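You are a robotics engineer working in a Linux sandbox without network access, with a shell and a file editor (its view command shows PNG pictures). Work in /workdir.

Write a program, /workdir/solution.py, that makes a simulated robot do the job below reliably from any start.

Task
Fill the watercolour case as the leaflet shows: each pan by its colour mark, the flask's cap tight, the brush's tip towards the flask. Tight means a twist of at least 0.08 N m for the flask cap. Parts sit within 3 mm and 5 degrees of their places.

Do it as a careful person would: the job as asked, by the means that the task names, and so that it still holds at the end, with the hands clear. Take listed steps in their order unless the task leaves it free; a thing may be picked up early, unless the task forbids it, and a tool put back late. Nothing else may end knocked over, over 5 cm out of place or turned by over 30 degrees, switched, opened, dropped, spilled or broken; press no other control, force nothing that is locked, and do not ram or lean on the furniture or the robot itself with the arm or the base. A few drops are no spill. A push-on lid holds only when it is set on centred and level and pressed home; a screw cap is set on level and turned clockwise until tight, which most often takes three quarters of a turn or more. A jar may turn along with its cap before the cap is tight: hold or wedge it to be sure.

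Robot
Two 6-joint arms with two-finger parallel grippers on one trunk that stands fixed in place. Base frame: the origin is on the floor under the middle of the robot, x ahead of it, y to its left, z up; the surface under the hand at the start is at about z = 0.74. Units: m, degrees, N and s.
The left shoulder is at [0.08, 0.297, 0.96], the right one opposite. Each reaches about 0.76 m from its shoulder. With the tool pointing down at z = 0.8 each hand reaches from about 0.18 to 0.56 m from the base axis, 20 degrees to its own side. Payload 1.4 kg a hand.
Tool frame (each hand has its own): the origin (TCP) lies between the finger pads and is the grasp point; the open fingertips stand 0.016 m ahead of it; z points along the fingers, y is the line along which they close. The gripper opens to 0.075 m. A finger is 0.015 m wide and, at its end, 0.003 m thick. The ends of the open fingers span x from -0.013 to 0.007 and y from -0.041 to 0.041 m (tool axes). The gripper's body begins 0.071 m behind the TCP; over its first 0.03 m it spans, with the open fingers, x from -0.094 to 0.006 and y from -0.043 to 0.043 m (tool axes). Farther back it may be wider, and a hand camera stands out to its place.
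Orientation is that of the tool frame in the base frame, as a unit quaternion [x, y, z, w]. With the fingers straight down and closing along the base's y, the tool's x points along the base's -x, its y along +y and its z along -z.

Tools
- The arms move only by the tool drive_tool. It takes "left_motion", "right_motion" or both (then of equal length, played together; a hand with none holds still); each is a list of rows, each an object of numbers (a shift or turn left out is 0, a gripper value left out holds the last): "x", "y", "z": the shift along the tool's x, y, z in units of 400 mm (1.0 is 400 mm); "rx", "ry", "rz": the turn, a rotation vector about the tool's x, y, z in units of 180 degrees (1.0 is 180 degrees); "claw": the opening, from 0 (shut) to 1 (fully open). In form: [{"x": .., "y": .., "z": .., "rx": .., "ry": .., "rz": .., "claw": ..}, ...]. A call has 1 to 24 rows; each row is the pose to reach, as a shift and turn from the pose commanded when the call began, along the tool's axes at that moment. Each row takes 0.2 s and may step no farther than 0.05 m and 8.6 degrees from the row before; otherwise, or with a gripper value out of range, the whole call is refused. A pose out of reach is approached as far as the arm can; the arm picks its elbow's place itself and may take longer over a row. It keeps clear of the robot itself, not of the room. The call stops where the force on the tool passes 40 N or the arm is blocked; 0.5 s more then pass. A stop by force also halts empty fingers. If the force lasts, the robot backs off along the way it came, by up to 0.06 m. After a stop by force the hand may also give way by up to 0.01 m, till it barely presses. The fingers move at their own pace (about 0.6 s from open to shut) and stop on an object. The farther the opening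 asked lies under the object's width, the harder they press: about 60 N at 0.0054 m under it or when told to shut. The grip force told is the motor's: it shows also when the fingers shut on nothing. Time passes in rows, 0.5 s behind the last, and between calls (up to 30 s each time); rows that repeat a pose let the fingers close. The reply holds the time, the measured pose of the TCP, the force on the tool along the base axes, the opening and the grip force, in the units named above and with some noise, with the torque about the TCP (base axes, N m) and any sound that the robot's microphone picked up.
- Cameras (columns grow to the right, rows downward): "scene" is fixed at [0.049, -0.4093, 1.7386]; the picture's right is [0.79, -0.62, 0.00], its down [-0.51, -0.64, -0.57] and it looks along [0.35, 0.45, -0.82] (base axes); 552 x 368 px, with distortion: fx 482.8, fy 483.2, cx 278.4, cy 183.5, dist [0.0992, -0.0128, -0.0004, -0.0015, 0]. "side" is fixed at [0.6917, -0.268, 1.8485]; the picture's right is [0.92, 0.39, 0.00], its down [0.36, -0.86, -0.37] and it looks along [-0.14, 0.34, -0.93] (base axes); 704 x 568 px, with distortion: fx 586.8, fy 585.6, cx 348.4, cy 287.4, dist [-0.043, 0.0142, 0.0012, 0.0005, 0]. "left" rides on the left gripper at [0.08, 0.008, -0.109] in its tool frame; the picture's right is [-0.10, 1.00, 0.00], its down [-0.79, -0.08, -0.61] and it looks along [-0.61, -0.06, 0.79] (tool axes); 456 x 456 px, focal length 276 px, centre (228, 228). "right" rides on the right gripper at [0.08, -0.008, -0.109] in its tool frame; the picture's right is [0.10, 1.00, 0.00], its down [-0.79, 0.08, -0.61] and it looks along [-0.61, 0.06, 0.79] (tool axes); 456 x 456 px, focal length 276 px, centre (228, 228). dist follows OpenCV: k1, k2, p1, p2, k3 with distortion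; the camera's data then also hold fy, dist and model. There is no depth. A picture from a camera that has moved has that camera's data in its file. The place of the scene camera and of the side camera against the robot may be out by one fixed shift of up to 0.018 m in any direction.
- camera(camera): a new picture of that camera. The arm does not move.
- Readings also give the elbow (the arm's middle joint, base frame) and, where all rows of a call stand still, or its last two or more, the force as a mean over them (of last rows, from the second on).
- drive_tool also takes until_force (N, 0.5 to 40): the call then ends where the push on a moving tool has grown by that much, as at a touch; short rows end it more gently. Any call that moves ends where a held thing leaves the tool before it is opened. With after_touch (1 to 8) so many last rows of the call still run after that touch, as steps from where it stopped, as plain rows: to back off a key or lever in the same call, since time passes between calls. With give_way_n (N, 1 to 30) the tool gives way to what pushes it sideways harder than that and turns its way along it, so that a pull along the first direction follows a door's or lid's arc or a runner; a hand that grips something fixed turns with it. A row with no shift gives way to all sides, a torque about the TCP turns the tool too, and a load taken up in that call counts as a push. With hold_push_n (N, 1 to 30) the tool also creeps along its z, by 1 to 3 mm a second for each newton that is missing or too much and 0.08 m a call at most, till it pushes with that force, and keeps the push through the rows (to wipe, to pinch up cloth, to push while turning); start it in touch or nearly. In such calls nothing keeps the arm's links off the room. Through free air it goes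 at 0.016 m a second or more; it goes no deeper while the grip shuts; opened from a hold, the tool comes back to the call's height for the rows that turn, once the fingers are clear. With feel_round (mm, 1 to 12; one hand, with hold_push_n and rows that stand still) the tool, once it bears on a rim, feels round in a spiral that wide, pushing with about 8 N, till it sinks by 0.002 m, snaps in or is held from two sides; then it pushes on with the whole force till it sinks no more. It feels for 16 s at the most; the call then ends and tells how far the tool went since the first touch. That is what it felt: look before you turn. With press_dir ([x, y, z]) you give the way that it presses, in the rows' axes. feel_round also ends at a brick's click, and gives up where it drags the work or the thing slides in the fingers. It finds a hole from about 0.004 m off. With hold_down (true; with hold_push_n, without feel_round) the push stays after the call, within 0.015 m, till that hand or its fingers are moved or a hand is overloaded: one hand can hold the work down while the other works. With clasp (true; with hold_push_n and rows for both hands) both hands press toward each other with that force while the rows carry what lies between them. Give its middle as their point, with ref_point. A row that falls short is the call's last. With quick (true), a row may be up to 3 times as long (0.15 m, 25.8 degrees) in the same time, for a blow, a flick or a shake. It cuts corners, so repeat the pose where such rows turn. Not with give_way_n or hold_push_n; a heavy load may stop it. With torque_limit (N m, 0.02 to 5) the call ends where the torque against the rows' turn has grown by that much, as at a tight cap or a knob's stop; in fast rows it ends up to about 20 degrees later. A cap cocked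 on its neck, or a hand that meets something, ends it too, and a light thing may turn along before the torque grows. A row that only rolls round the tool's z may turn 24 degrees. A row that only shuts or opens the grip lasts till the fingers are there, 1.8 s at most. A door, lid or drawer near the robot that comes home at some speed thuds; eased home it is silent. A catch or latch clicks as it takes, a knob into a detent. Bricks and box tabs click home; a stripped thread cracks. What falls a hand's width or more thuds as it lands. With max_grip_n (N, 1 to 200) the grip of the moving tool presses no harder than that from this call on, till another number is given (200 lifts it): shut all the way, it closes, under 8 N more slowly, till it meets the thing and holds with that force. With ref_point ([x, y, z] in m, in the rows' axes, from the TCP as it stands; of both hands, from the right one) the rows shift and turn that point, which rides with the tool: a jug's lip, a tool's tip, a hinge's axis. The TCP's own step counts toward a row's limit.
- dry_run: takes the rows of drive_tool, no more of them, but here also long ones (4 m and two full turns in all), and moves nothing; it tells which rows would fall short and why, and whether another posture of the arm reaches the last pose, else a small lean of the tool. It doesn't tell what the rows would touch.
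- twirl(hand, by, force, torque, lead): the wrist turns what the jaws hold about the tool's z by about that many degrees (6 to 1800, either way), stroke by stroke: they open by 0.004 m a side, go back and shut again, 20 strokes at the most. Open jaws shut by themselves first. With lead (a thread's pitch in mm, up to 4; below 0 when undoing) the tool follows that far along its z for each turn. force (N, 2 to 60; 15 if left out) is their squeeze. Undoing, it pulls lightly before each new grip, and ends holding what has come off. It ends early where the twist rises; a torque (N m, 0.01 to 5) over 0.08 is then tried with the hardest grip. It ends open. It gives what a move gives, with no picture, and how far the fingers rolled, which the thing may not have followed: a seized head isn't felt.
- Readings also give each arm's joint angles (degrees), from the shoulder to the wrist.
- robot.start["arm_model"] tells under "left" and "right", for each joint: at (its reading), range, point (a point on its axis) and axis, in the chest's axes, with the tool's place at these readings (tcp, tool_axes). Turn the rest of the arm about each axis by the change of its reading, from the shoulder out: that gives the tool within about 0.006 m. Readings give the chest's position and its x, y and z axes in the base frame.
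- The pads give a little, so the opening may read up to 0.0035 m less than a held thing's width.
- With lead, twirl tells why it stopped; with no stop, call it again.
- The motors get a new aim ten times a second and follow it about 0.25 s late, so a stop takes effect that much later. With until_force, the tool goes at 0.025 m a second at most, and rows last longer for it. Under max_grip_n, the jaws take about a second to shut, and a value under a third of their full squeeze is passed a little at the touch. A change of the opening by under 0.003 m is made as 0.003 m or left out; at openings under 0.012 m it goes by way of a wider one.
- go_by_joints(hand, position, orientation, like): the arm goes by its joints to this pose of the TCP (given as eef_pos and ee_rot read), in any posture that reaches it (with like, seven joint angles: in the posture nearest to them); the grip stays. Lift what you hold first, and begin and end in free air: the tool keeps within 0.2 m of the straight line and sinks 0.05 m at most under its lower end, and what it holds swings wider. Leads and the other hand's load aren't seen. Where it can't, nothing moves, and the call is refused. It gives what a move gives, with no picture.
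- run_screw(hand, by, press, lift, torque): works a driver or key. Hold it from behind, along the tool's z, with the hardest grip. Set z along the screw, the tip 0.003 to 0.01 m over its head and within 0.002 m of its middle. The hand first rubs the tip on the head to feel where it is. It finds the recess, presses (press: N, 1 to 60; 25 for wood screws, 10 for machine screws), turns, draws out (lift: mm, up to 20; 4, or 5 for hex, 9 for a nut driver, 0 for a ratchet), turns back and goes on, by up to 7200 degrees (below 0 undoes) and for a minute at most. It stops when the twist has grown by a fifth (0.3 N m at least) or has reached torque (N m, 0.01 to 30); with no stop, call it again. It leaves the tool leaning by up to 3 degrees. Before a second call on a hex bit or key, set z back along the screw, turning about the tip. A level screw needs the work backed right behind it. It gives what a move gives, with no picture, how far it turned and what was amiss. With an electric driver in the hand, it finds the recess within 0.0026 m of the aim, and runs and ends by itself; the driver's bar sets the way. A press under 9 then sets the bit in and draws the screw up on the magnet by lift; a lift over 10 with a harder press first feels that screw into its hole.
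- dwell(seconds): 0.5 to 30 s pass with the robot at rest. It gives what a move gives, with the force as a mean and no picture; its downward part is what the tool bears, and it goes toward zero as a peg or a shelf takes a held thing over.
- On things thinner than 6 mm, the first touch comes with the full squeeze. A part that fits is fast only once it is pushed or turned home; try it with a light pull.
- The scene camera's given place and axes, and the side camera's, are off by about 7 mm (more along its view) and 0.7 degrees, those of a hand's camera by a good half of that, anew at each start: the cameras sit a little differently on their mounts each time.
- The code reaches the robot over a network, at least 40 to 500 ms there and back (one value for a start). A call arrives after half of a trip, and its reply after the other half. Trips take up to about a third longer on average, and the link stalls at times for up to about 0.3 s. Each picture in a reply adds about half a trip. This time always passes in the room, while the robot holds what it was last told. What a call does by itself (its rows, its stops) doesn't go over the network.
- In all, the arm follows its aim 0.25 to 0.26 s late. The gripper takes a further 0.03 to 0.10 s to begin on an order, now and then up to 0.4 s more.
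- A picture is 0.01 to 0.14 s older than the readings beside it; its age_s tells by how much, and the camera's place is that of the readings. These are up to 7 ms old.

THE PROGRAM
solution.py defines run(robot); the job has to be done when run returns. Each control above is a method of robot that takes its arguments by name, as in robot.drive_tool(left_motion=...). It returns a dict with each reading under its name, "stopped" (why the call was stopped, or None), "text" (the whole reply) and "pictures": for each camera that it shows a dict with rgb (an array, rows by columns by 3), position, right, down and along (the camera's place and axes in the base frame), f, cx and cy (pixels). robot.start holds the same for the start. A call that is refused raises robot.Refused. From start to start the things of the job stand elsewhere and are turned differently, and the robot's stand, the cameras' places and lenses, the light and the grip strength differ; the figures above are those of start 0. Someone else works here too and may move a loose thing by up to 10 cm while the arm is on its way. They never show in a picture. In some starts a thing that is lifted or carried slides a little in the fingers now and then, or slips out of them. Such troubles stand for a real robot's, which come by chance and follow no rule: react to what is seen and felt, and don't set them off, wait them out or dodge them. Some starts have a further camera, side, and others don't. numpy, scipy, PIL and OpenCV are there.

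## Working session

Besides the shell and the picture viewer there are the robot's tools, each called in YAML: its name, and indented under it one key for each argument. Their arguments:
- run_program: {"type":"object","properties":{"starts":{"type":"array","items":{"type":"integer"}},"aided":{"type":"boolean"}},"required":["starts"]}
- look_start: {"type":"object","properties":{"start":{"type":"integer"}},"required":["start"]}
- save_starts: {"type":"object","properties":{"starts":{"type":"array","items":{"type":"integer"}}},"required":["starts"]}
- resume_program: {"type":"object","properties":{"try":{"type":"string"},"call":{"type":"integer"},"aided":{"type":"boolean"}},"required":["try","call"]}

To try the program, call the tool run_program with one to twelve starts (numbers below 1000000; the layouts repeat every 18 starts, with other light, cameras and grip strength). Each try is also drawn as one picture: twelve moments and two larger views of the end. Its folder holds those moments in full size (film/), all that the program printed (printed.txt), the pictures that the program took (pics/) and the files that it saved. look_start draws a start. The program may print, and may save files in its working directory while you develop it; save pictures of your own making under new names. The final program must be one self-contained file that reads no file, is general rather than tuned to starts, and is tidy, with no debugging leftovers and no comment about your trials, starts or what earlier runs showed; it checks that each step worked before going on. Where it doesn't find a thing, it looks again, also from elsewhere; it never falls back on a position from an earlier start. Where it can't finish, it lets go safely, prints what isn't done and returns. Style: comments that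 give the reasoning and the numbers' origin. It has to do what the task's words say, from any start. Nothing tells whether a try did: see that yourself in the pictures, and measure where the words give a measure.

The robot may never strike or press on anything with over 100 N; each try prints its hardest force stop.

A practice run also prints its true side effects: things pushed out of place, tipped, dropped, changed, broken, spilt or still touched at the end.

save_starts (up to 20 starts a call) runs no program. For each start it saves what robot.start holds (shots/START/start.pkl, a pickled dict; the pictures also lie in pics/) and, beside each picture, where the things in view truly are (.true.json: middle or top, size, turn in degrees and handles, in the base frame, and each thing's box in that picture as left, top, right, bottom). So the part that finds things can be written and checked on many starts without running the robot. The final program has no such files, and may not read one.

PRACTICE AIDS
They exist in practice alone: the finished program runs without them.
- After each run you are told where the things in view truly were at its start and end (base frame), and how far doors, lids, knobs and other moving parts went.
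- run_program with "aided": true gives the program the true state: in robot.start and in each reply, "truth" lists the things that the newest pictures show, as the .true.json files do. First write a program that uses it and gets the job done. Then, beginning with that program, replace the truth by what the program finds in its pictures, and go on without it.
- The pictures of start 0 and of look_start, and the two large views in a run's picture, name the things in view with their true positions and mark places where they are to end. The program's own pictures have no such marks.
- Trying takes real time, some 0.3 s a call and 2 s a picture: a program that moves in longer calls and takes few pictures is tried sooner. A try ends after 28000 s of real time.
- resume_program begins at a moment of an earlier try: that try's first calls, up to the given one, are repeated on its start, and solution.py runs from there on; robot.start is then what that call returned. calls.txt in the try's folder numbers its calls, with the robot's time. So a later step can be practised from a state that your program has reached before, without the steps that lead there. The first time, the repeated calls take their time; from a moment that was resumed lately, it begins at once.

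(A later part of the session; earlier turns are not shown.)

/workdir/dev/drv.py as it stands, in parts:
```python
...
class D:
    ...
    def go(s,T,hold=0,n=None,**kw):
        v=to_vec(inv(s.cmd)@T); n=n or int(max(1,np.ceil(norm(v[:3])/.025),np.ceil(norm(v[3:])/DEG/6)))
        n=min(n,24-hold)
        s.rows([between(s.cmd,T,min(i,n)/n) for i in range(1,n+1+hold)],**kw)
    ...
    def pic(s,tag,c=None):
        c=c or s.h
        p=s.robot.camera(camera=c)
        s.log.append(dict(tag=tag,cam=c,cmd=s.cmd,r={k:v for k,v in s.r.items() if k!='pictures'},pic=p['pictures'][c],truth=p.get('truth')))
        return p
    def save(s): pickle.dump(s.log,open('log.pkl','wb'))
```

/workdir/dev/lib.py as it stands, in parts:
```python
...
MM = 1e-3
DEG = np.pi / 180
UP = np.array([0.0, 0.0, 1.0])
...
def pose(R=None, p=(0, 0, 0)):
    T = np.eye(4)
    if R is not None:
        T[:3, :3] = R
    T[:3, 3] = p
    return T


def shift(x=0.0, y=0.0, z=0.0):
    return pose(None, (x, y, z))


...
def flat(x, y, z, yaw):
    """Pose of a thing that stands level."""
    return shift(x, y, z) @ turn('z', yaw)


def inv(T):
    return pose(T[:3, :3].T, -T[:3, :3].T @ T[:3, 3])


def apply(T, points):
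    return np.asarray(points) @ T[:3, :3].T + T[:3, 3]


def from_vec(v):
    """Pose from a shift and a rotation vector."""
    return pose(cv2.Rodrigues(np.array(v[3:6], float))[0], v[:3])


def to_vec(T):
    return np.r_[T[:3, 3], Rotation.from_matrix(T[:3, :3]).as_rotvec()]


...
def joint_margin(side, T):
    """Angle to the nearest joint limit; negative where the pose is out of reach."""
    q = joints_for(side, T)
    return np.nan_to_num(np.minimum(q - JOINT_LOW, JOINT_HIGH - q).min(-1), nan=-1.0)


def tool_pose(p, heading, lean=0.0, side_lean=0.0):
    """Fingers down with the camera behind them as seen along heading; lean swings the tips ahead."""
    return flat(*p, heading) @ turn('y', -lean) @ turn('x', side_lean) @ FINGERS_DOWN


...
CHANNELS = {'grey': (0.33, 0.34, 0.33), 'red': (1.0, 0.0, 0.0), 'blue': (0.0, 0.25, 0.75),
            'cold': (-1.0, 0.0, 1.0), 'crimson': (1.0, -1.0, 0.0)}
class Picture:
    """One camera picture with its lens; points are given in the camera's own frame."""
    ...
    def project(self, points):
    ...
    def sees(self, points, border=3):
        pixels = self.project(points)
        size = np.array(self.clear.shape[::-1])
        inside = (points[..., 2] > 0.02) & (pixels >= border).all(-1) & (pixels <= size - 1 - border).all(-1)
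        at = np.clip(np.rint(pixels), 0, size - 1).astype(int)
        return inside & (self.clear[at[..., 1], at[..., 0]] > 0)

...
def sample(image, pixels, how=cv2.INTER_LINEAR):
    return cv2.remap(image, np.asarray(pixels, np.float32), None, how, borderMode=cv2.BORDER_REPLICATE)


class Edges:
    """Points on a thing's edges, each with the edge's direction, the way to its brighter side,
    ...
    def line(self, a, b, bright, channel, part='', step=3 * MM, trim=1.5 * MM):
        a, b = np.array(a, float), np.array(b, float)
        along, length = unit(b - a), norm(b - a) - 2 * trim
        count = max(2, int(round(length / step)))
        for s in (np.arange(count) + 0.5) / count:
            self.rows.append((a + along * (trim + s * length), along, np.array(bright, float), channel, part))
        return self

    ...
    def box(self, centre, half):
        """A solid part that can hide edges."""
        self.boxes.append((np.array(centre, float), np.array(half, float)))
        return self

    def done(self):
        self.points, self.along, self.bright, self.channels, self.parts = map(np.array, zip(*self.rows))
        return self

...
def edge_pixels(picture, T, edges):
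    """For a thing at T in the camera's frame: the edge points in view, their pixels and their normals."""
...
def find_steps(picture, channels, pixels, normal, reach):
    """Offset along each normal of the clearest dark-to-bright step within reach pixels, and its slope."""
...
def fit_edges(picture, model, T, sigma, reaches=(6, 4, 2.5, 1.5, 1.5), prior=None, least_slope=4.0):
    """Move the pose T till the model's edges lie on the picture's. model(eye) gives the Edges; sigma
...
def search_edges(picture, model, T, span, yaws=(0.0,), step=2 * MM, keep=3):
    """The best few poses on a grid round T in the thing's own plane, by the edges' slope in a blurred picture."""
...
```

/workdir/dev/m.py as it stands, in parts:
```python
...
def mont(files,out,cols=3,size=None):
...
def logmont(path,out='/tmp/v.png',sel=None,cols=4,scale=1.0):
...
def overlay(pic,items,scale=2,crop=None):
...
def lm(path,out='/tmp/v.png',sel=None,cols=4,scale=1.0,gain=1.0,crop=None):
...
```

```bash
cd /workdir; cat dev/m.py dev/drv.py dev/build.sh; cat dev/meas1.py; cat shots/0/pics/*side*.true.json | head -c 5000; ls shots/0 shots/0/pics
```

```text
import cv2,numpy as np,sys
def mont(files,out,cols=3,size=None):
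    ims=[cv2.imread(f) if isinstance(f,str) else f for f in files]
    if size: ims=[cv2.resize(i,size,interpolation=cv2.INTER_AREA) for i in ims]
    h=max(i.shape[0] for i in ims); w=max(i.shape[1] for i in ims)
    rows=(len(ims)+cols-1)//cols
    M=np.zeros((rows*h,cols*w,3),np.uint8)
    for k,i in enumerate(ims):
        r,c=divmod(k,cols); M[r*h:r*h+i.shape[0],c*w:c*w+i.shape[1]]=i
    cv2.imwrite(out,M)
def logmont(path,out='/tmp/v.png',sel=None,cols=4,scale=1.0):
    import pickle
    L=pickle.load(open(path,'rb')); ims=[]
    for k,e in enumerate(L):
        if sel is not None and k not in sel: continue
        t,c,r=e[:3]
        im=r['pictures'][c]['rgb'][...,::-1].copy()
        s=scale*456/im.shape[1]
        im=cv2.resize(im,None,fx=s,fy=s,interpolation=cv2.INTER_CUBIC if s>1 else cv2.INTER_AREA)
        cv2.putText(im,f'{k} {t}',(4,16),0,.5,(0,255,255),1); ims.append(im)
    mont(ims,out,cols)
def overlay(pic,items,scale=2,crop=None):
    import lib
    im=np.clip(pic.rgb,0,255).astype(np.uint8)[...,::-1].copy()
    im[pic.clear==0]=(im[pic.clear==0]*.6+np.array([40,0,40])).astype(np.uint8)
    im=cv2.resize(im,None,fx=scale,fy=scale,interpolation=cv2.INTER_CUBIC)
    for model,T,col in items:
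        e=model(lib.inv(T)[:3,3]); idx,px,n=lib.edge_pixels(pic,T,e)
        for u in px: cv2.circle(im,tuple(np.rint(((u+.5)*scale-.5)*8).astype(int)),6,col,-1,cv2.LINE_AA,3)
    if crop is not None:
        x0,y0,x1,y1=[int(v*scale) for v in crop]; im=im[max(y0,0):y1,max(x0,0):x1]
    return im
def lm(path,out='/tmp/v.png',sel=None,cols=4,scale=1.0,gain=1.0,crop=None):
    import pickle
    L=pickle.load(open(path,'rb')); ims=[]
    for k,e in enumerate(L):
        if sel is not None and k not in sel: continue
        im=np.clip(e['pic']['rgb'][...,::-1]*float(gain),0,255).astype(np.uint8)
        s=scale*456/im.shape[1]
        if crop: im=im[crop[1]:crop[3],crop[0]:crop[2]]
        im=cv2.resize(im,None,fx=s,fy=s,interpolation=cv2.INTER_CUBIC if s>1 else cv2.INTER_AREA)
        cv2.putText(im,f"{k} {e['tag']}",(4,16),0,.5,(0,255,255),1); ims.append(im)
    mont(ims,out,cols)
from lib import *
import pickle
np.set_printoptions(linewidth=200,suppress=True,precision=2)
def rd(r,h): return pose(Rotation.from_quat(r[h+'_ee_rot']).as_matrix(),r[h+'_eef_pos'])
class D:
    def __init__(s,robot,h):
        s.robot=robot;s.h=h;s.r=robot.start;s.cmd=rd(s.r,h);s.log=[]
    def rows(s,Ts,claw=None,**kw):
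        rows=[]
        for T in Ts:
            v=to_vec(inv(s.cmd)@T); rows.append(dict(zip(('x','y','z','rx','ry','rz'),map(float,np.r_[v[:3]/.4,v[3:]/np.pi]))))
            if claw is not None: rows[-1]['claw']=claw
        s.r=s.robot.drive_tool(**{s.h+'_motion':rows},**kw); s.cmd=Ts[-1]
        if s.r['stopped']: print(s.r['stopped'])
    def go(s,T,hold=0,n=None,**kw):
        v=to_vec(inv(s.cmd)@T); n=n or int(max(1,np.ceil(norm(v[:3])/.025),np.ceil(norm(v[3:])/DEG/6)))
        n=min(n,24-hold)
        s.rows([between(s.cmd,T,min(i,n)/n) for i in range(1,n+1+hold)],**kw)
    def err(s,T=None):
        T=s.cmd if T is None else T
        R=rd(s.r,s.h); return np.r_[(R[:3,3]-T[:3,3])*1e3,(joints_for(s.h,R)-joints_for(s.h,T))/DEG]
    def pic(s,tag,c=None):
        c=c or s.h
        p=s.robot.camera(camera=c)
        s.log.append(dict(tag=tag,cam=c,cmd=s.cmd,r={k:v for k,v in s.r.items() if k!='pictures'},pic=p['pictures'][c],truth=p.get('truth')))
        return p
    def save(s): pickle.dump(s.log,open('log.pkl','wb'))
cd /workdir/parts; cat p[0-9]*.py > /workdir/dev/lib.py
import pickle,numpy as np,cv2
L=pickle.load(open('../runs/003_start12/explore1.pkl','rb'))
def img(k): t,c,r=L[k]; return r['pictures'][c]
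p=img(1); im=p['rgb']
K=np.array([[p['f'],0,p['cx']-.5],[0,p['f'],p['cy']-.5],[0,0,1]])
# rough corners (in 2x montage px)
uv=(np.array([[1152-912,158],[1481-912,36],[1530-912,404],[1326-912,452]])-.5)/2
obj=np.array([[-80,-54,0],[-80,54,0],[80,54,0],[80,-54,0.]])
from scipy.ndimage import map_coordinates
g=im.astype(float).min(2)
ok,rv,tv=cv2.solvePnP(obj,uv,K,None,flags=cv2.SOLVEPNP_IPPE)
for it in range(6):
    P=[];U=[];N=[]
    for a in range(4):
        A,B=obj[a],obj[(a+1)%4]
        for s in np.linspace(.08,.92,40):
            X=A+(B-A)*s
            u=cv2.projectPoints(np.array([X,X+(B-A)*.01]),rv,tv,K,None)[0][:,0]
            t=u[1]-u[0];t/=np.linalg.norm(t);n=np.array([t[1],-t[0]])
            c=cv2.projectPoints(np.zeros((1,3)),rv,tv,K,None)[0][0,0]
            if n@(c-u[0])<0:n=-n
            ss=np.arange(-3,3.01,.1);q=u[0]+ss[:,None]*n
            pr=map_coordinates(g,[q[:,1],q[:,0]],order=3);d=np.gradient(pr)
            k=d.argmax()
            if d[k]>3:P.append(X);U.append(q[k]);N.append(n)
    P,U,N=map(np.array,(P,U,N))
    from scipy.optimize import least_squares
    f=lambda x:((cv2.projectPoints(P,x[:3],x[3:],K,None)[0][:,0]-U)*N).sum(1)
    s=least_squares(f,np.r_[rv.ravel(),tv.ravel()],loss='soft_l1',f_scale=.3);rv,tv=s.x[:3],s.x[3:]
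print(len(P),np.std(s.fun),rv,tv)
R=cv2.Rodrigues(rv)[0]
S=8
xs,ys=np.meshgrid(np.arange(-85*S,85*S)/S,-np.arange(-60*S,60*S)/S)
X=np.stack([xs,ys,0*xs],-1)@R.T+tv
m=(X@K.T);m=(m[...,:2]/m[...,2:]).astype(np.float32)
o=cv2.remap(im,m[...,0],m[...,1],cv2.INTER_CUBIC)[...,::-1].copy()
for x in range(-80,81,10): cv2.line(o,((x+85)*S,0),((x+85)*S,12),(0,255,255),1);cv2.putText(o,str(x),((x+85)*S-10,26),0,.4,(0,255,255))
for y in range(-50,51,10): cv2.line(o,(0,(60-y)*S),(12,(60-y)*S),(0,255,255),1);cv2.putText(o,str(y),(14,(60-y)*S+4),0,.4,(0,255,255))
cv2.imwrite('/tmp/v.png',o)
gg=o.astype(float).min(2)
def edges(pr,x0,sg=1):
    d=np.gradient(cv2.GaussianBlur(pr[None],(0,0),2)[0]);a=abs(d)
    return [(round(sg*(i/S+x0),2),int(np.sign(d[i]))) for i in range(1,len(a)-1) if a[i]>4 and a[i]>=a[i-1] and a[i]>a[i+1]]
for y in(25,-25,48,-48,0): print('y',y,edges(gg[(60-y)*S-8:(60-y)*S+8].mean(0),-85))
for x in(-54,-18,18,54): print('x',x,edges(gg[:,(x+85)*S-20:(x+85)*S+20].mean(1),-60,-1))
Rc=np.array([p['right'],p['down'],p['along']]).T
print('insert in base by reading',Rc@tv/1000+p['position'],Rc@R)
{"time_s": 0.0, "things": [{"name": "watercolour case", "centre": [0.559, 0.084, 0.752], "size": [0.25, 0.17, 0.024], "yaw": -81.0, "tilt": 0, "foot_top_z": [0.74, 0.764], "box": [303, 256, 415, 393]}, {"name": "pan insert", "centre": [0.685, 0.38, 0.751], "size": [0.16, 0.108, 0.022], "yaw": -135.0, "tilt": 0, "foot_top_z": [0.74, 0.762], "box": [423, 191, 512, 258]}, {"name": "paint pan", "centre": [0.43, -0.175, 0.747], "size": [0.021, 0.032, 0.015], "yaw": -92.0, "tilt": 0, "foot_top_z": [0.74, 0.755], "box": [234, 409, 254, 428]}, {"name": "paint pan", "centre": [0.343, 0.266, 0.747], "size": [0.021, 0.032, 0.015], "yaw": -132.0, "tilt": 0, "foot_top_z": [0.74, 0.755], "box":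 [292, 202, 308, 220]}, {"name": "paint pan", "centre": [0.479, 0.376, 0.747], "size": [0.021, 0.032, 0.015], "yaw": 111.0, "tilt": 0, "foot_top_z": [0.74, 0.755], "box": [370, 185, 385, 197]}, {"name": "paint pan", "centre": [0.485, -0.216, 0.747], "size": [0.021, 0.032, 0.015], "yaw": 139.0, "tilt": 0, "foot_top_z": [0.74, 0.755], "box": [250, 442, 271, 461]}, {"name": "paint pan", "centre": [0.38, 0.209, 0.747], "size": [0.021, 0.032, 0.015], "yaw": 167.0, "tilt": 0, "foot_top_z": [0.74, 0.755], "box": [295, 229, 313, 248]}, {"name": "paint pan", "centre": [0.415, -0.031, 0.747], "size": [0.021, 0.032, 0.015], "yaw": 119.0, "tilt": 0, "foot_top_z": [0.74, 0.755], "box": [261, 340, 279, 354]}, {"name": "paint pan", "centre": [0.399, -0.229, 0.747], "size": [0.021, 0.032, 0.015], "yaw": 82.0, "tilt": 0, "foot_top_z": [0.74, 0.755], "box": [205, 429, 226, 449]}, {"name": "paint pan", "centre": [0.449, 0.323, 0.747], "size": [0.021, 0.032, 0.015], "yaw": 117.0, "tilt": 0, "foot_top_z": [0.74, 0.755], "box": [348, 200, 363, 213]}, {"name": "water flask", "centre": [0.551, -0.118, 0.764], "size": [0.032, 0.032, 0.048], "yaw": 71.0, "tilt": 0, "foot_top_z": [0.74, 0.788], "box": [303, 401, 328, 428]}, {"name": "wash brush", "centre": [0.641, -0.135, 0.757], "size": [0.155, 0.01, 0.01], "yaw": -53.0, "tilt": 0, "foot_top_z": [0.752, 0.762], "box": [345, 401, 368, 486]}, {"name": "flask cap", "centre": [0.622, -0.259, 0.747], "size": [0.029, 0.029, 0.014], "yaw": 102.0, "tilt": 0, "foot_top_z": [0.74, 0.754], "box": [312, 495, 329, 513]}]}shots/0:
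pics
start.pkl

shots/0/pics:
000_left.json
000_left.png
000_left.true.json
000_right.json
000_right.png
000_right.true.json
000_scene.json
000_scene.png
000_scene.true.json
000_side.json
000_side.png
000_side.true.json
```

View /workdir/start0/pics/000_side.png

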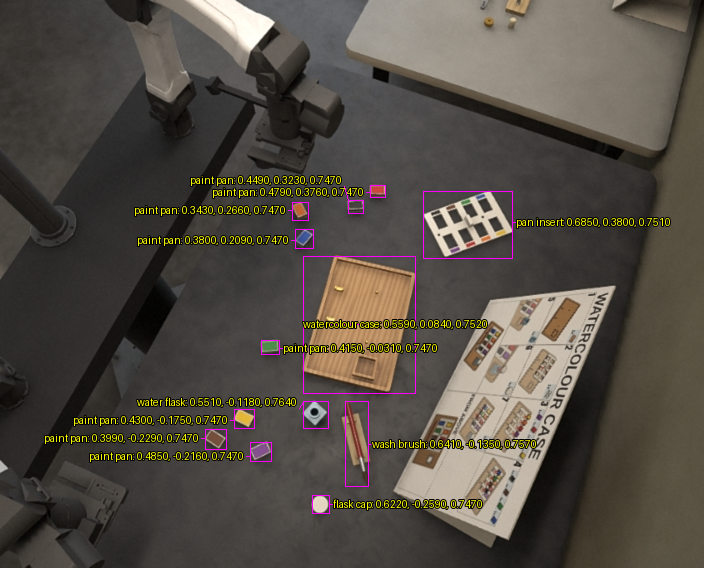

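```bash
cd /workdir/dev; python -c "
import pickle
L=pickle.load(open('../runs/003_start12/explore1.pkl','rb'))
for k,e in enumerate(L): print(k,e[0],e[1])
from m import *
logmont('../runs/003_start12/explore1.pkl',sel=[4,5,6,7,10,11,12,13],cols=4,scale=0.9)
"
```

```text
0 ins0 left
1 ins1 left
2 ins2 left
3 ins3 left
4 pan left
5 case0 left
6 case1 left
7 case2 left
8 leaf1 left
9 leaf2 left
10 flask right
11 clips right
12 brush right
13 cap right
14 leaf3 right
15 leaf4 right
```

View /tmp/v.png

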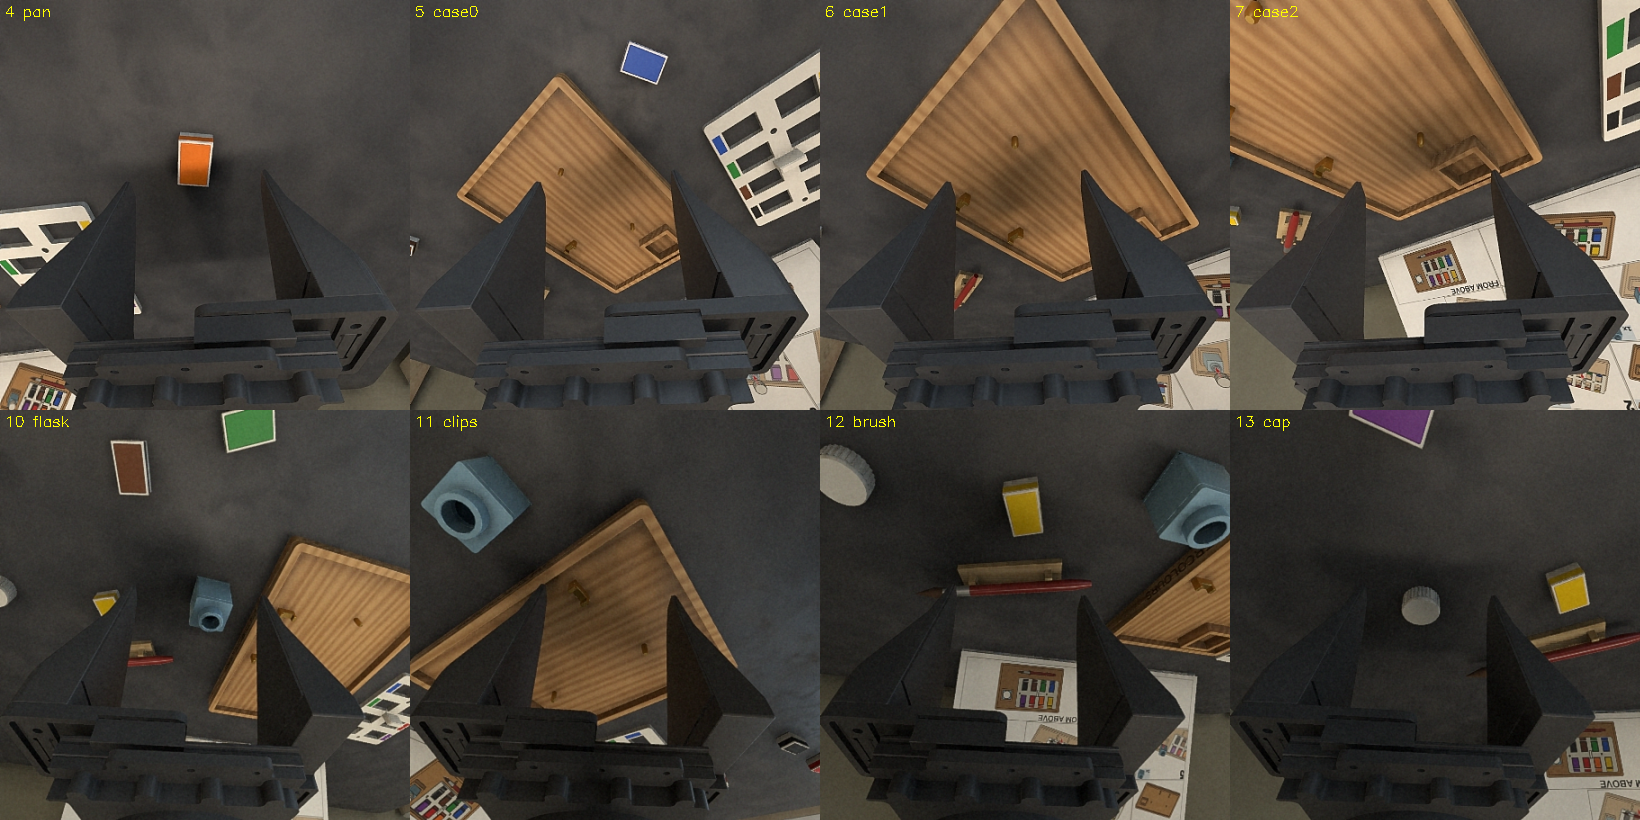

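```bash
cd /workdir/dev; cat > lay.py <<'E'
import json,pickle
from lib import *
def things(s):
    out={}
    for c in ('side','scene'):
        for t in json.load(open(f'../shots/{s}/pics/000_{c}.true.json'))['things']:
            out[(t['name'],tuple(t['centre']))]=t
    return list(out.values())
def topview(pic,T,x0,x1,y0,y1,res,z=.74):
    xs,ys=np.meshgrid(np.arange(x1,x0,-res),np.arange(y1,y0,-res),indexing='ij')
    P=apply(inv(T),np.stack([xs,ys,0*xs+z],-1))
    return sample(pic.rgb,pic.project(P))*pic.sees(P,0)[...,None]
if __name__=='__main__':
    import m
    ims=[]
    for s in range(18):
        print(s,[(t['name'].split()[-1],t['centre'][0],t['centre'][1],t['yaw']) for t in things(s) if t['name']!='paint pan'],len(things(s)))
        st=pickle.load(open(f'../shots/{s}/start.pkl','rb')); p=Picture(st['pictures']['side'])
        im=topview(p,p.given,0.05,1.1,-.75,.85,.005)
        im=np.clip(255*(im/255)**.6,0,255).astype(np.uint8)[...,::-1].copy()
        for x in (.2,.3,.8): cv2.line(im,(0,int((1.1-x)/.005)),(12,int((1.1-x)/.005)),(0,255,255));cv2.line(im,(165,int((1.1-x)/.005)),(175,int((1.1-x)/.005)),(0,255,255))
        cv2.putText(im,str(s),(4,16),0,.5,(0,255,255),1); ims.append(im)
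    m.mont(ims,'/tmp/v.png',5)
E
python lay.py
```

```text
0 [('case', 0.559, 0.084, -81.0), ('insert', 0.685, 0.38, -135.0), ('flask', 0.551, -0.118, 71.0), ('brush', 0.641, -0.135, -53.0), ('cap', 0.622, -0.259, 102.0)] 13
1 [('case', 0.503, -0.053, -90.0), ('insert', 0.536, 0.179, 88.0), ('flask', 0.476, -0.241, -91.0), ('brush', 0.614, -0.29, -73.0), ('cap', 0.543, -0.251, 139.0)] 13
2 [('case', 0.708, -0.102, 19.0), ('insert', 0.726, 0.266, -176.0), ('flask', 0.656, -0.284, 94.0), ('brush', 0.77, -0.344, -116.0), ('cap', 0.546, -0.422, 16.0)] 13
3 [('case', 0.524, 0.094, -94.0), ('insert', 0.745, 0.333, 168.0), ('flask', 0.455, -0.078, 100.0), ('brush', 0.611, -0.18, -89.0), ('cap', 0.481, -0.216, -125.0), ('rest', 0.611, -0.171, -89.0)] 14
4 [('case', 0.594, -0.059, -8.0), ('insert', 0.675, 0.167, 8.0), ('flask', 0.48, -0.292, -72.0), ('brush', 0.723, -0.348, -71.0), ('cap', 0.577, -0.371, 7.0)] 13
5 [('case', 0.49, -0.08, -90.0), ('insert', 0.588, 0.141, 169.0), ('flask', 0.599, -0.305, -74.0), ('brush', 0.671, -0.235, -79.0), ('cap', 0.511, -0.353, -21.0)] 13
6 [('case', 0.642, 0.05, 161.0), ('insert', 0.637, 0.35, 110.0), ('flask', 0.489, -0.109, 150.0), ('brush', 0.633, -0.239, -73.0), ('cap', 0.421, -0.176, -55.0), ('rest', 0.631, -0.231, -73.0)] 14
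7 [('case', 0.605, 0.009, 163.0), ('insert', 0.679, 0.322, 92.0), ('flask', 0.541, -0.161, 57.0), ('brush', 0.659, -0.245, -92.0), ('cap', 0.451, -0.15, -125.0)] 13
8 [('case', 0.471, -0.151, -86.0), ('insert', 0.691, 0.159, -179.0), ('flask', 0.517, -0.325, -145.0), ('brush', 0.59, -0.364, -90.0), ('cap', 0.44, -0.477, -30.0), ('rest', 0.59, -0.356, -90.0)] 14
9 [('case', 0.6, 0.014, -19.0), ('insert', 0.591, 0.251, -12.0), ('flask', 0.55, -0.147, 170.0), ('brush', 0.663, -0.202, -119.0), ('cap', 0.538, -0.225, 153.0)] 13
10 [('case', 0.533, -0.101, -19.0), ('insert', 0.599, 0.159, -108.0), ('flask', 0.519, -0.294, -100.0), ('brush', 0.595, -0.346, -113.0), ('cap', 0.492, -0.398, -79.0), ('rest', 0.598, -0.339, -113.0)] 14
11 [('case', 0.601, -0.021, 147.0), ('insert', 0.626, 0.294, -105.0), ('flask', 0.569, -0.264, 34.0), ('brush', 0.668, -0.31, -126.0), ('cap', 0.543, -0.334, 8.0)] 13
12 [('case', 0.528, 0.024, 6.0), ('insert', 0.592, 0.222, 0.0), ('flask', 0.493, -0.115, -83.0), ('brush', 0.615, -0.193, -63.0), ('cap', 0.562, -0.307, -80.0)] 13
13 [('case', 0.59, -0.098, 178.0), ('insert', 0.639, 0.163, -85.0), ('flask', 0.597, -0.28, 146.0), ('brush', 0.699, -0.281, -75.0), ('cap', 0.441, -0.26, 115.0), ('rest', 0.697, -0.273, -75.0)] 14
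14 [('case', 0.562, 0.071, -89.0), ('insert', 0.568, 0.425, -153.0), ('flask', 0.514, -0.112, 125.0), ('brush', 0.626, -0.192, -111.0), ('cap', 0.393, -0.139, -54.0), ('rest', 0.629, -0.184, -111.0)] 14
15 [('case', 0.546, 0.076, -171.0), ('insert', 0.602, 0.377, -89.0), ('flask', 0.475, -0.087, -93.0), ('brush', 0.611, -0.117, -122.0), ('cap', 0.429, -0.261, -82.0)] 13
16 [('case', 0.612, -0.115, -1.0), ('insert', 0.631, 0.133, 7.0), ('flask', 0.496, -0.269, -83.0), ('brush', 0.669, -0.31, -80.0), ('cap', 0.476, -0.412, -170.0)] 13
17 [('case', 0.501, 0.108, -99.0), ('insert', 0.686, 0.134, 86.0), ('flask', 0.528, -0.084, 173.0), ('brush', 0.688, -0.116, -112.0), ('cap', 0.479, -0.084, -92.0)] 13
```

View /tmp/v.png

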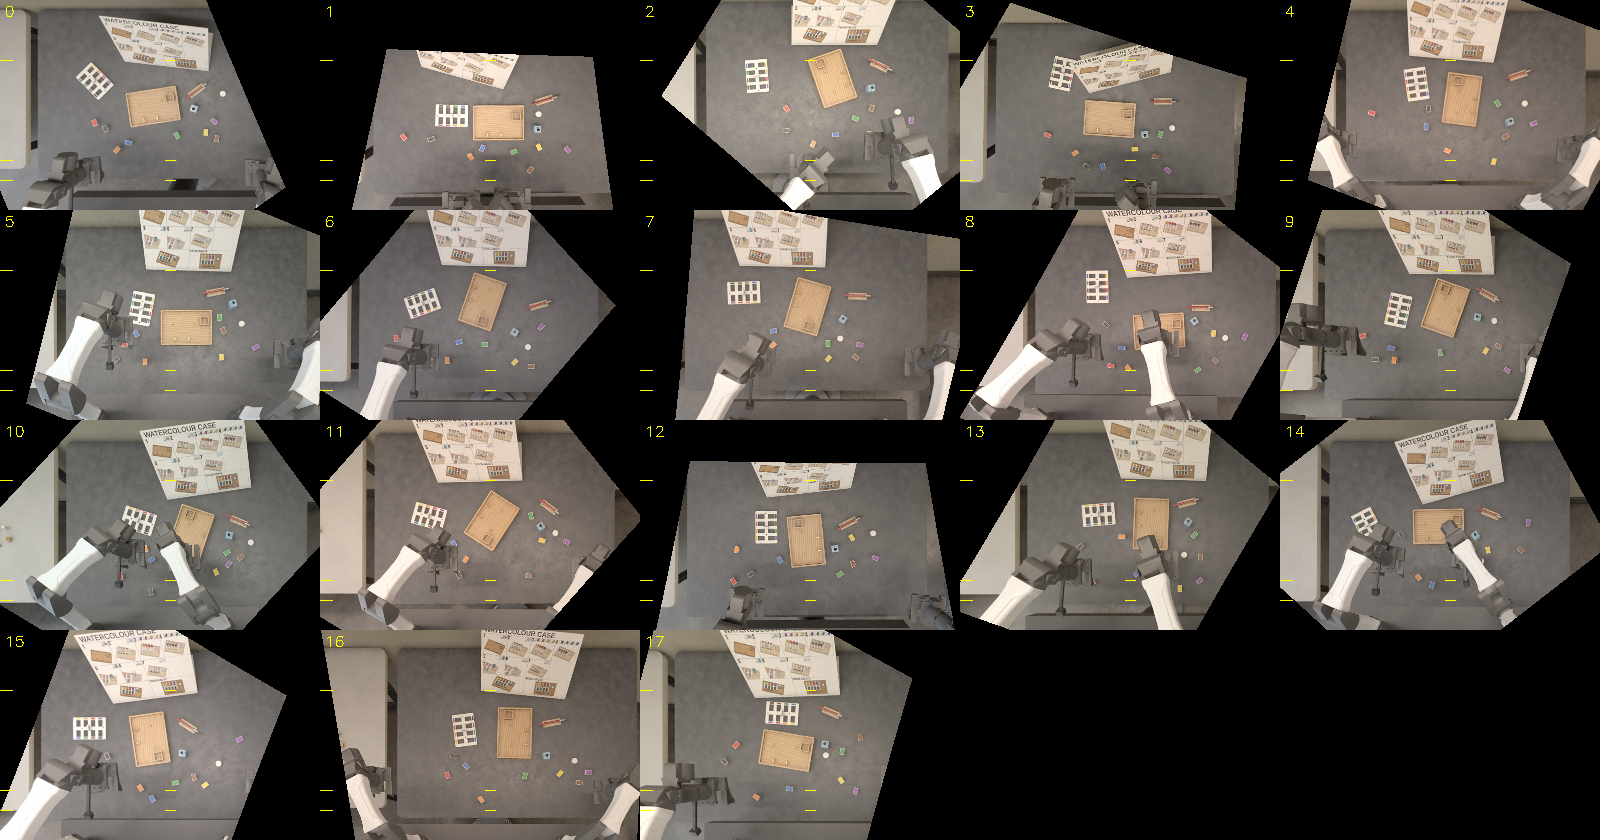

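```bash
cd /workdir; cat >> dev/drv.py <<'E'
MOUNT={'left':pose(Rotation.from_matrix([[-.098,-.7868,-.6094],[.9952,-.0777,-.0598],[0,-.6124,.7906]]).as_matrix(),(.08,.008,-.109)),
       'right':pose(Rotation.from_matrix([[.0968,-.7869,-.6095],[.9953,.0764,.0595],[0,-.6124,.7906]]).as_matrix(),(.08,-.008,-.109))}
def view(h,target,heading,lean,tipz,row=120,side_lean=0):
    T=tool_pose((0,0,tipz),heading,lean,side_lean); C=T@MOUNT[h]
    ray=C[:3,:3]@np.array([0,(row-228)/276,1]); s=(target[2]-C[2,3])/ray[2]
    T[:2,3]+=np.array(target[:2])-(C[:3,3]+s*ray)[:2]
    return T
def truth(r,name): 
    return [t for t in r['truth'] if t['name']==name]
E
cat > solution.py <<'E'
import sys
sys.path.insert(0,'/workdir/dev')
from drv import *
def run(robot):
    d=D(robot,'right'); h='right'
    tr=robot.start['truth']
    if isinstance(tr,dict): print(tr.keys())
    import lay
    th={t['name']:t for t in lay.things(8)}
    C=flat(*th['watercolour case']['centre'][:2],.74,th['watercolour case']['yaw']*DEG)
    def shots(tag,p,specs,tipz):
        az=np.arctan2(p[1]+.3,p[0]-.06)
        for hd,ln,row in specs:
            T=view(h,p,az+hd*DEG,ln*DEG,tipz,row)
            if joint_margin(h,T)<3*DEG: print('skip',tag,hd,ln); continue
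            d.go(T,hold=1); d.pic(f'{tag} {hd} {ln}')
    d.go(tool_pose((.35,-.2,.9),0))
    S=[(-80,0,120),(-40,20,120),(0,0,120),(0,30,120),(40,20,120),(80,0,120)]
    shots('all',C[:3,3],[(0,0,130),(-60,10,130),(60,10,130)],.92)
    shots('socket',apply(C,(.085,.035,.01)),S,.815)
    shots('clips',apply(C,(-.02,-.06,.01)),S,.815)
    # fingers over the case floor
    d.go(tool_pose(apply(C,(-.03,-.02,.07)),-86*DEG+90*DEG,-10*DEG),hold=1)
    for claw in (1,.7,.4,.15,0):
        d.go(d.cmd,hold=4,claw=claw); d.pic(f'claw {claw}')
    d.go(shift(z=.06)@d.cmd,claw=1)
    S=[(-60,0,120),(-30,25,120),(0,10,120),(0,35,120),(40,25,120)]
    shots('flask',th['water flask']['centre'],S,.835)
    shots('brush',th['wash brush']['centre'],[(0,15,120),(0,35,120),(-35,30,120),(35,30,120)],.83)
    shots('cap',th['flask cap']['centre'],[(0,0,120),(0,35,120),(-35,30,120)],.81)
    d.go(shift(z=.08)@d.cmd)
    d.save()
E
```

```text
(no output)
```

run_program:
  starts: [8]
  aided: true

```text
start 8: the program crashed; ended at 0 s after 0 calls; force stops 0; side effects: none; picture: runs/011_start8/film.png
truly, at the start (base frame, m): watercolour case middle [0.471, -0.151, 0.752], turned -86.0 degrees; pan insert middle [0.691, 0.159, 0.751], turned -179.0 degrees; paint pan middle [0.462, -0.419, 0.747], turned -94.0 degrees; paint pan middle [0.289, 0.002, 0.747], turned 130.0 degrees; paint pan middle [0.3, 0.088, 0.747], turned 168.0 degrees; paint pan middle [0.446, -0.574, 0.747], turned 64.0 degrees; paint pan middle [0.388, 0.036, 0.747], turned -1.0 degrees; paint pan middle [0.281, -0.341, 0.747], turned -146.0 degrees; paint pan middle [0.328, -0.428, 0.747], turned 134.0 degrees; paint pan middle [0.502, 0.111, 0.747], turned 136.0 degrees; water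 flask middle [0.517, -0.325, 0.764], turned -145.0 degrees; wash brush middle [0.59, -0.364, 0.757], turned -90.0 degrees; flask cap middle [0.44, -0.477, 0.747], turned -30.0 degrees; brush rest middle [0.59, -0.356, 0.748], turned -90.0 degrees
truly, at the end (base frame, m): watercolour case middle [0.471, -0.151, 0.752], turned -86.0 degrees; pan insert middle [0.691, 0.159, 0.751], turned -179.0 degrees; paint pan middle [0.462, -0.419, 0.747], turned -94.0 degrees; paint pan middle [0.289, 0.002, 0.747], turned 130.0 degrees; paint pan middle [0.3, 0.088, 0.747], turned 168.0 degrees; paint pan middle [0.446, -0.574, 0.747], turned 64.0 degrees; paint pan middle [0.388, 0.036, 0.747], turned -1.0 degrees; paint pan middle [0.281, -0.341, 0.747], turned -146.0 degrees; paint pan middle [0.328, -0.428, 0.747], turned 134.0 degrees; paint pan middle [0.502, 0.111, 0.747], turned 136.0 degrees; water flask middle [0.517, -0.325, 0.764], turned -145.0 degrees; wash brush middle [0.59, -0.364, 0.757], turned -90.0 degrees; flask cap middle [0.44, -0.477, 0.747], turned -30.0 degrees; brush rest middle [0.59, -0.356, 0.748], turned -90.0 degrees
Traceback (most recent call last):
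  File "solution.py", line 9, in run
    th={t['name']:t for t in lay.things(8)}
                             ~~~~~~~~~~^^^
  File "/workdir/dev/lay.py", line 6, in things
    for t in json.load(open(f'../shots/{s}/pics/000_{c}.true.json'))['things']:
                       ~~~~^^^^^^^^^^^^^^^^^^^^^^^^^^^^^^^^^^^^^^^^
FileNotFoundError: [Errno 2] No such file or directory: '../shots/8/pics/000_side.true.json'
```

```bash
cd /workdir; sed -i "s#'../shots#'/workdir/shots#g" dev/lay.py
```

```text
(no output)
```

run_program:
  starts: [8]
  aided: true

```text
start 8: the program ran to its end; ended at 90 s after 64 calls; force stops 0; side effects: none; picture: runs/012_start8/film.png
truly, at the start (base frame, m): watercolour case middle [0.471, -0.151, 0.752], turned -86.0 degrees; pan insert middle [0.691, 0.159, 0.751], turned -179.0 degrees; paint pan middle [0.462, -0.419, 0.747], turned -94.0 degrees; paint pan middle [0.289, 0.002, 0.747], turned 130.0 degrees; paint pan middle [0.3, 0.088, 0.747], turned 168.0 degrees; paint pan middle [0.446, -0.574, 0.747], turned 64.0 degrees; paint pan middle [0.388, 0.036, 0.747], turned -1.0 degrees; paint pan middle [0.281, -0.341, 0.747], turned -146.0 degrees; paint pan middle [0.328, -0.428, 0.747], turned 134.0 degrees; paint pan middle [0.502, 0.111, 0.747], turned 136.0 degrees; water flask middle [0.517, -0.325, 0.764], turned -145.0 degrees; wash brush middle [0.59, -0.364, 0.757], turned -90.0 degrees; flask cap middle [0.44, -0.477, 0.747], turned -30.0 degrees; brush rest middle [0.59, -0.356, 0.748], turned -90.0 degrees
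truly, at the end (base frame, m): watercolour case middle [0.471, -0.151, 0.752], turned -86.0 degrees; pan insert middle [0.691, 0.159, 0.751], turned -179.0 degrees; paint pan middle [0.462, -0.419, 0.747], turned -94.0 degrees; paint pan middle [0.289, 0.002, 0.747], turned 130.0 degrees; paint pan middle [0.3, 0.088, 0.747], turned 168.0 degrees; paint pan middle [0.446, -0.574, 0.747], turned 64.0 degrees; paint pan middle [0.388, 0.036, 0.747], turned -1.0 degrees; paint pan middle [0.281, -0.341, 0.747], turned -146.0 degrees; paint pan middle [0.328, -0.428, 0.747], turned 134.0 degrees; paint pan middle [0.502, 0.111, 0.747], turned 136.0 degrees; water flask middle [0.517, -0.325, 0.764], turned -145.0 degrees; wash brush middle [0.59, -0.364, 0.757], turned -90.0 degrees; flask cap middle [0.44, -0.477, 0.747], turned -30.0 degrees; brush rest middle [0.59, -0.356, 0.748], turned -90.0 degrees
skip socket 0 0
skip brush 0 15
```

```bash
cd /workdir/dev; python -c "
from m import *
lm('../runs/012_start8/log.pkl',sel=list(range(0,14)),cols=5,scale=0.75,crop=(0,0,456,300),gain=1.3)
"
```

```text
(no output)
```

View /tmp/v.png

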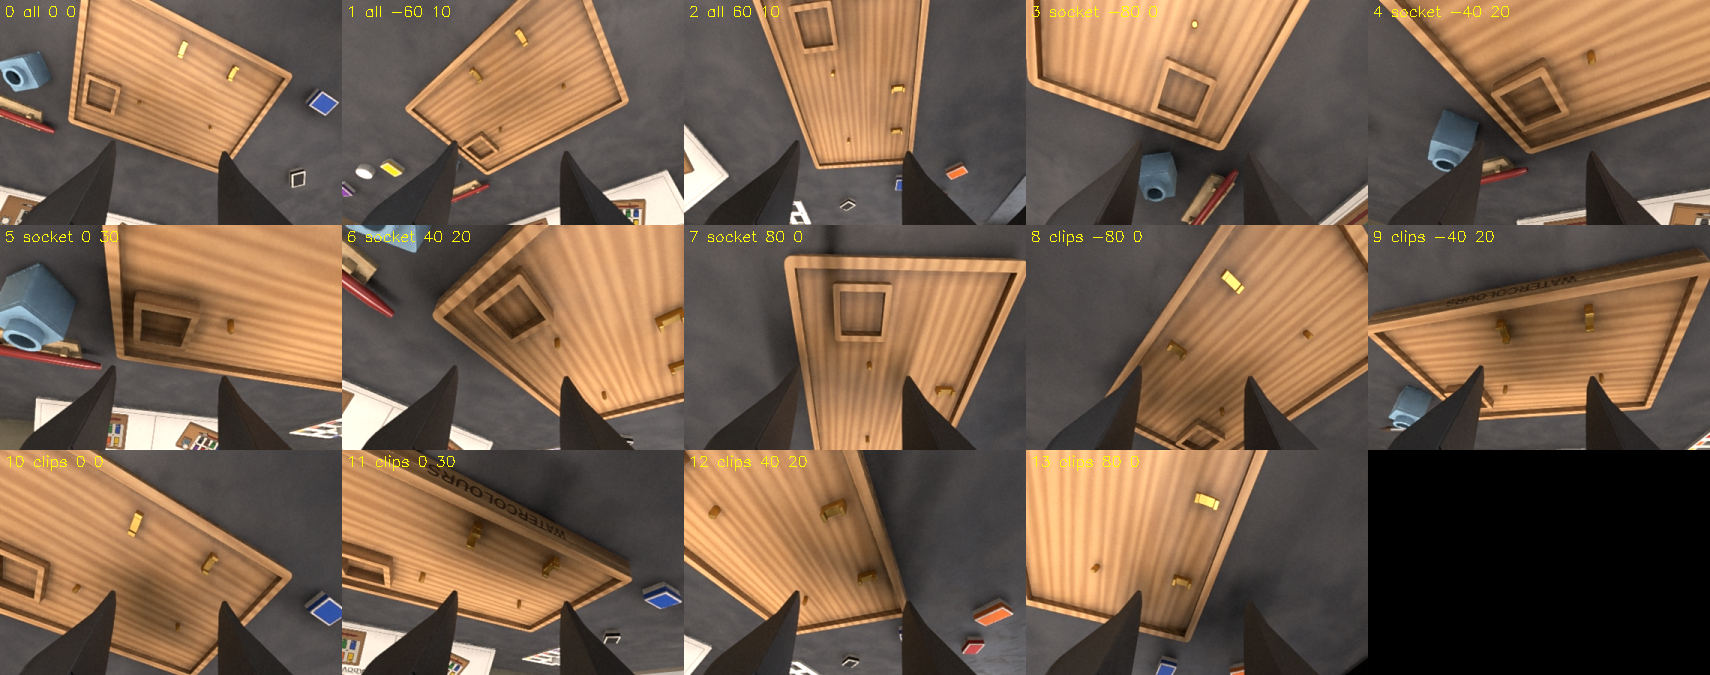

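```bash
cd /workdir/dev; cat > par.py <<'E'
from lib import *
import pickle,m
np.set_printoptions(linewidth=200,suppress=True,precision=2)
def multi(pics,Ts,build,P,free,its=4,reach=2.0,fixpose=False,verbose=True):
    """pics, Ts (cam<-obj), build(P,eye)->Edges ; P dict in mm"""
    P=dict(P); Ts=list(Ts)
    for it in range(its):
        rowsA=[];rowsb=[];n=len(pics)
        for k,(p,T) in enumerate(zip(pics,Ts)):
            eye=inv(T)[:3,3]; e=build(P,eye); idx,px,nr=edge_pixels(p,T,e)
            if len(idx)<4: continue
            off,sl=find_steps(p,e.channels[idx],px,nr,reach if it<its-1 else min(reach,1.5))
            w=np.sqrt(np.clip(sl/16,0,1)*(sl>3)/(1+(off/(.5*reach if it<its-2 else .4))**2)**2)
            pts=e.points[idx]; A=np.zeros((len(idx),len(free)+6*n))
            for j,name in enumerate(free):
                Q=dict(P);Q[name]+=1e-4; e2=build(Q,eye)
                if len(e2.points)==len(e.points): A[:,j]=((p.project(apply(T,e2.points[idx]))-px)*nr).sum(1)/1e-4
            for j in range(6):
                v=np.zeros(6);v[j]=1e-6
                A[:,len(free)+6*k+j]=((p.project(apply(T@from_vec(v),pts))-px)*nr).sum(1)/1e-6*1e-3*(0 if fixpose else 1)
            rowsA.append(A*w[:,None]);rowsb.append(off*w)
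        A=np.vstack(rowsA);b=np.concatenate(rowsb)
        H=A.T@A+np.diag(np.r_[np.ones(len(free))*.02,np.tile([1e-3]*3+[1e-4]*3,n)]);x=np.linalg.solve(H,A.T@b)
        for j,name in enumerate(free):P[name]+=x[j]
        Ts=[T@from_vec(x[len(free)+6*k:][:6]*1e-3) for k,T in enumerate(Ts)]
    sd=np.sqrt(np.diag(np.linalg.inv(H)))[:len(free)]*.3
    if verbose: print({k:f'{P[k]:.2f}±{s:.2f}' for k,s in zip(free,sd)},'rms',np.std(b))
    return P,Ts
E
cat > meas2.py <<'E'
from par import *
import lib
lib.CHANNELS['warm']=(1,0,-1)
L=pickle.load(open('../runs/012_start8/log.pkl','rb'))
def frame(e,c,outer,inner,z0,zf,zt,eye,part,free):
    c=np.array([*c,0.])
    for o in np.array([(1,0,0),(-1,0,0),(0,1,0),(0,-1,0.)]):
        def ln(half,z,br,ch,trim):
            mid=c+o*(*half,0)+z*UP; re=np.cross(UP,o)*(*half,0)
            e.line(mid-re,mid+re,br,ch,part,trim=trim,step=(6 if free else 3)*MM)
        d=(eye-c)@o; hz=eye[2]
        do=d-abs(o[:2])@outer; di=abs(o[:2])@inner-d
        if free or do>.15*hz: ln(outer,zt,-o if do<0 else UP,'red',7*MM if free else 3*MM)
        if do>.15*hz: ln(outer,z0,UP if free else o,'warm' if free else 'red',7*MM if free else 3*MM)
        if di>.15*hz: ln(inner,zt,UP,'red',2*MM); ln(inner,zf,-o,'red',3*MM)
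        size=np.where(abs(o[:2])>0,(np.array(outer)-inner)/2,outer)
        e.box(c+o*(*((np.array(outer)+inner)/2),0)+UP*(zt+zf)/2,(*size,(zt-zf)/2))
def build(P,eye,sock=True):
    g=lambda k:P[k]*MM
    e=Edges(); frame(e,(0,0),(125*MM,g('W')),(g('li'),g('wi')),0,g('zf'),g('zt')*0+.02,eye,'rim',True) if 0 else None
    frame(e,(0,0),(125*MM,g('W')),(g('li'),g('wi')),g('z0'),g('zf'),20*MM,eye,'rim',True)
    if sock: frame(e,(g('sx'),g('sy')),(g('so'),g('so2')),(g('si'),g('si2')),g('zf'),g('zs'),g('st'),eye,'socket',False)
    return e.done()
P=dict(W=85,li=118,wi=78,z0=0,zf=8,sx=90,sy=35,so=21,so2=21,si=17,si2=17,zs=8,st=20)
def pic(k):
    p=Picture(L[k]['pic']); 
    for poly in ([(150,185),(160,185),(150,456),(0,456),(0,300)],[(285,195),(305,195),(456,340),(456,456),(285,456)],[(0,320),(456,320),(456,456),(0,456)]):
        cv2.fillConvexPoly(p.clear,np.array(poly),0)
    return p
if __name__=='__main__':
  pics=[pic(k) for k in range(14)]
  C=flat(.471,-.151,.74,-86*DEG); Ts=[]
  for p in pics:
    mod=lambda eye:build(P,eye,False)
    fs=[fit_edges(p,mod,T,np.r_[[.01]*3,[.05]*3],(8,6,4,2.5,1.5)) for T in search_edges(p,mod,inv(p.given)@C,.02,np.arange(-4,5,2)*DEG,.003)]
    f=max(fs,key=lambda f:f.count); Ts.append(f.T); print(f.count,round(f.share,2),to_vec(inv(C)@p.given@f.T)*np.r_[[1e3]*3,[1/DEG]*3])
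  P,Ts=multi(pics,Ts,lambda P,eye:build(P,eye,False),P,['W','li','wi','z0','zf'],8,4)
  P,Ts=multi(pics,Ts,lambda P,eye:build(P,eye,False),P,['W','li','wi','z0','zf'],4,2)
  pickle.dump((P,Ts),open('/tmp/case.pkl','wb'))
  m.mont([m.overlay(pics[k],[(lambda eye:build(P,eye),Ts[k],(0,255,0))],2,(0,0,456,260)) for k in (4,7,9,0)],'/tmp/v.png',2)
E
python meas2.py
```

```text
192 0.73 [ 0.03 -1.86 -0.83 -0.72  0.17 -1.29]
183 0.79 [-1.03 -1.31 -0.78 -0.26  0.49 -1.4 ]
210 0.76 [ 1.56  1.39 -1.   -0.71  0.19 -1.56]
109 0.74 [ 0.41  1.6  -0.34 -0.34  0.33 -1.66]
102 0.77 [-2.14 -0.5   2.55  0.22  0.76 -1.04]
119 0.74 [ 0.64  1.61 -0.06  1.1   0.91 -1.06]
118 0.77 [ 0.14  2.1   0.24 -0.21  0.12 -1.63]
166 0.76 [-1.49  1.54  0.23  1.58 -0.07 -1.32]
117 0.81 [-0.61 -0.73 -0.12 -0.85  0.26 -1.71]
195 0.72 [-0.34  0.63 -1.09 -0.42  0.6  -1.3 ]
129 0.85 [ 0.13 -0.85 -0.85 -0.85  0.21 -1.36]
141 0.67 [ 9.15  9.   -7.96  1.41  0.75 -1.1 ]
109 0.83 [ 1.64  0.99 -1.66 -1.    0.77 -1.28]
103 0.76 [ 1.88  0.24  0.93 -0.15  0.64 -1.48]
{'W': '85.01±0.05', 'li': '117.88±0.02', 'wi': '77.88±0.04', 'z0': '2.70±0.08', 'zf': '12.53±0.02'} rms 0.10240940105451703
{'W': '85.01±0.05', 'li': '117.88±0.02', 'wi': '77.89±0.04', 'z0': '2.70±0.08', 'zf': '12.53±0.02'} rms 0.10214870405597523
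```

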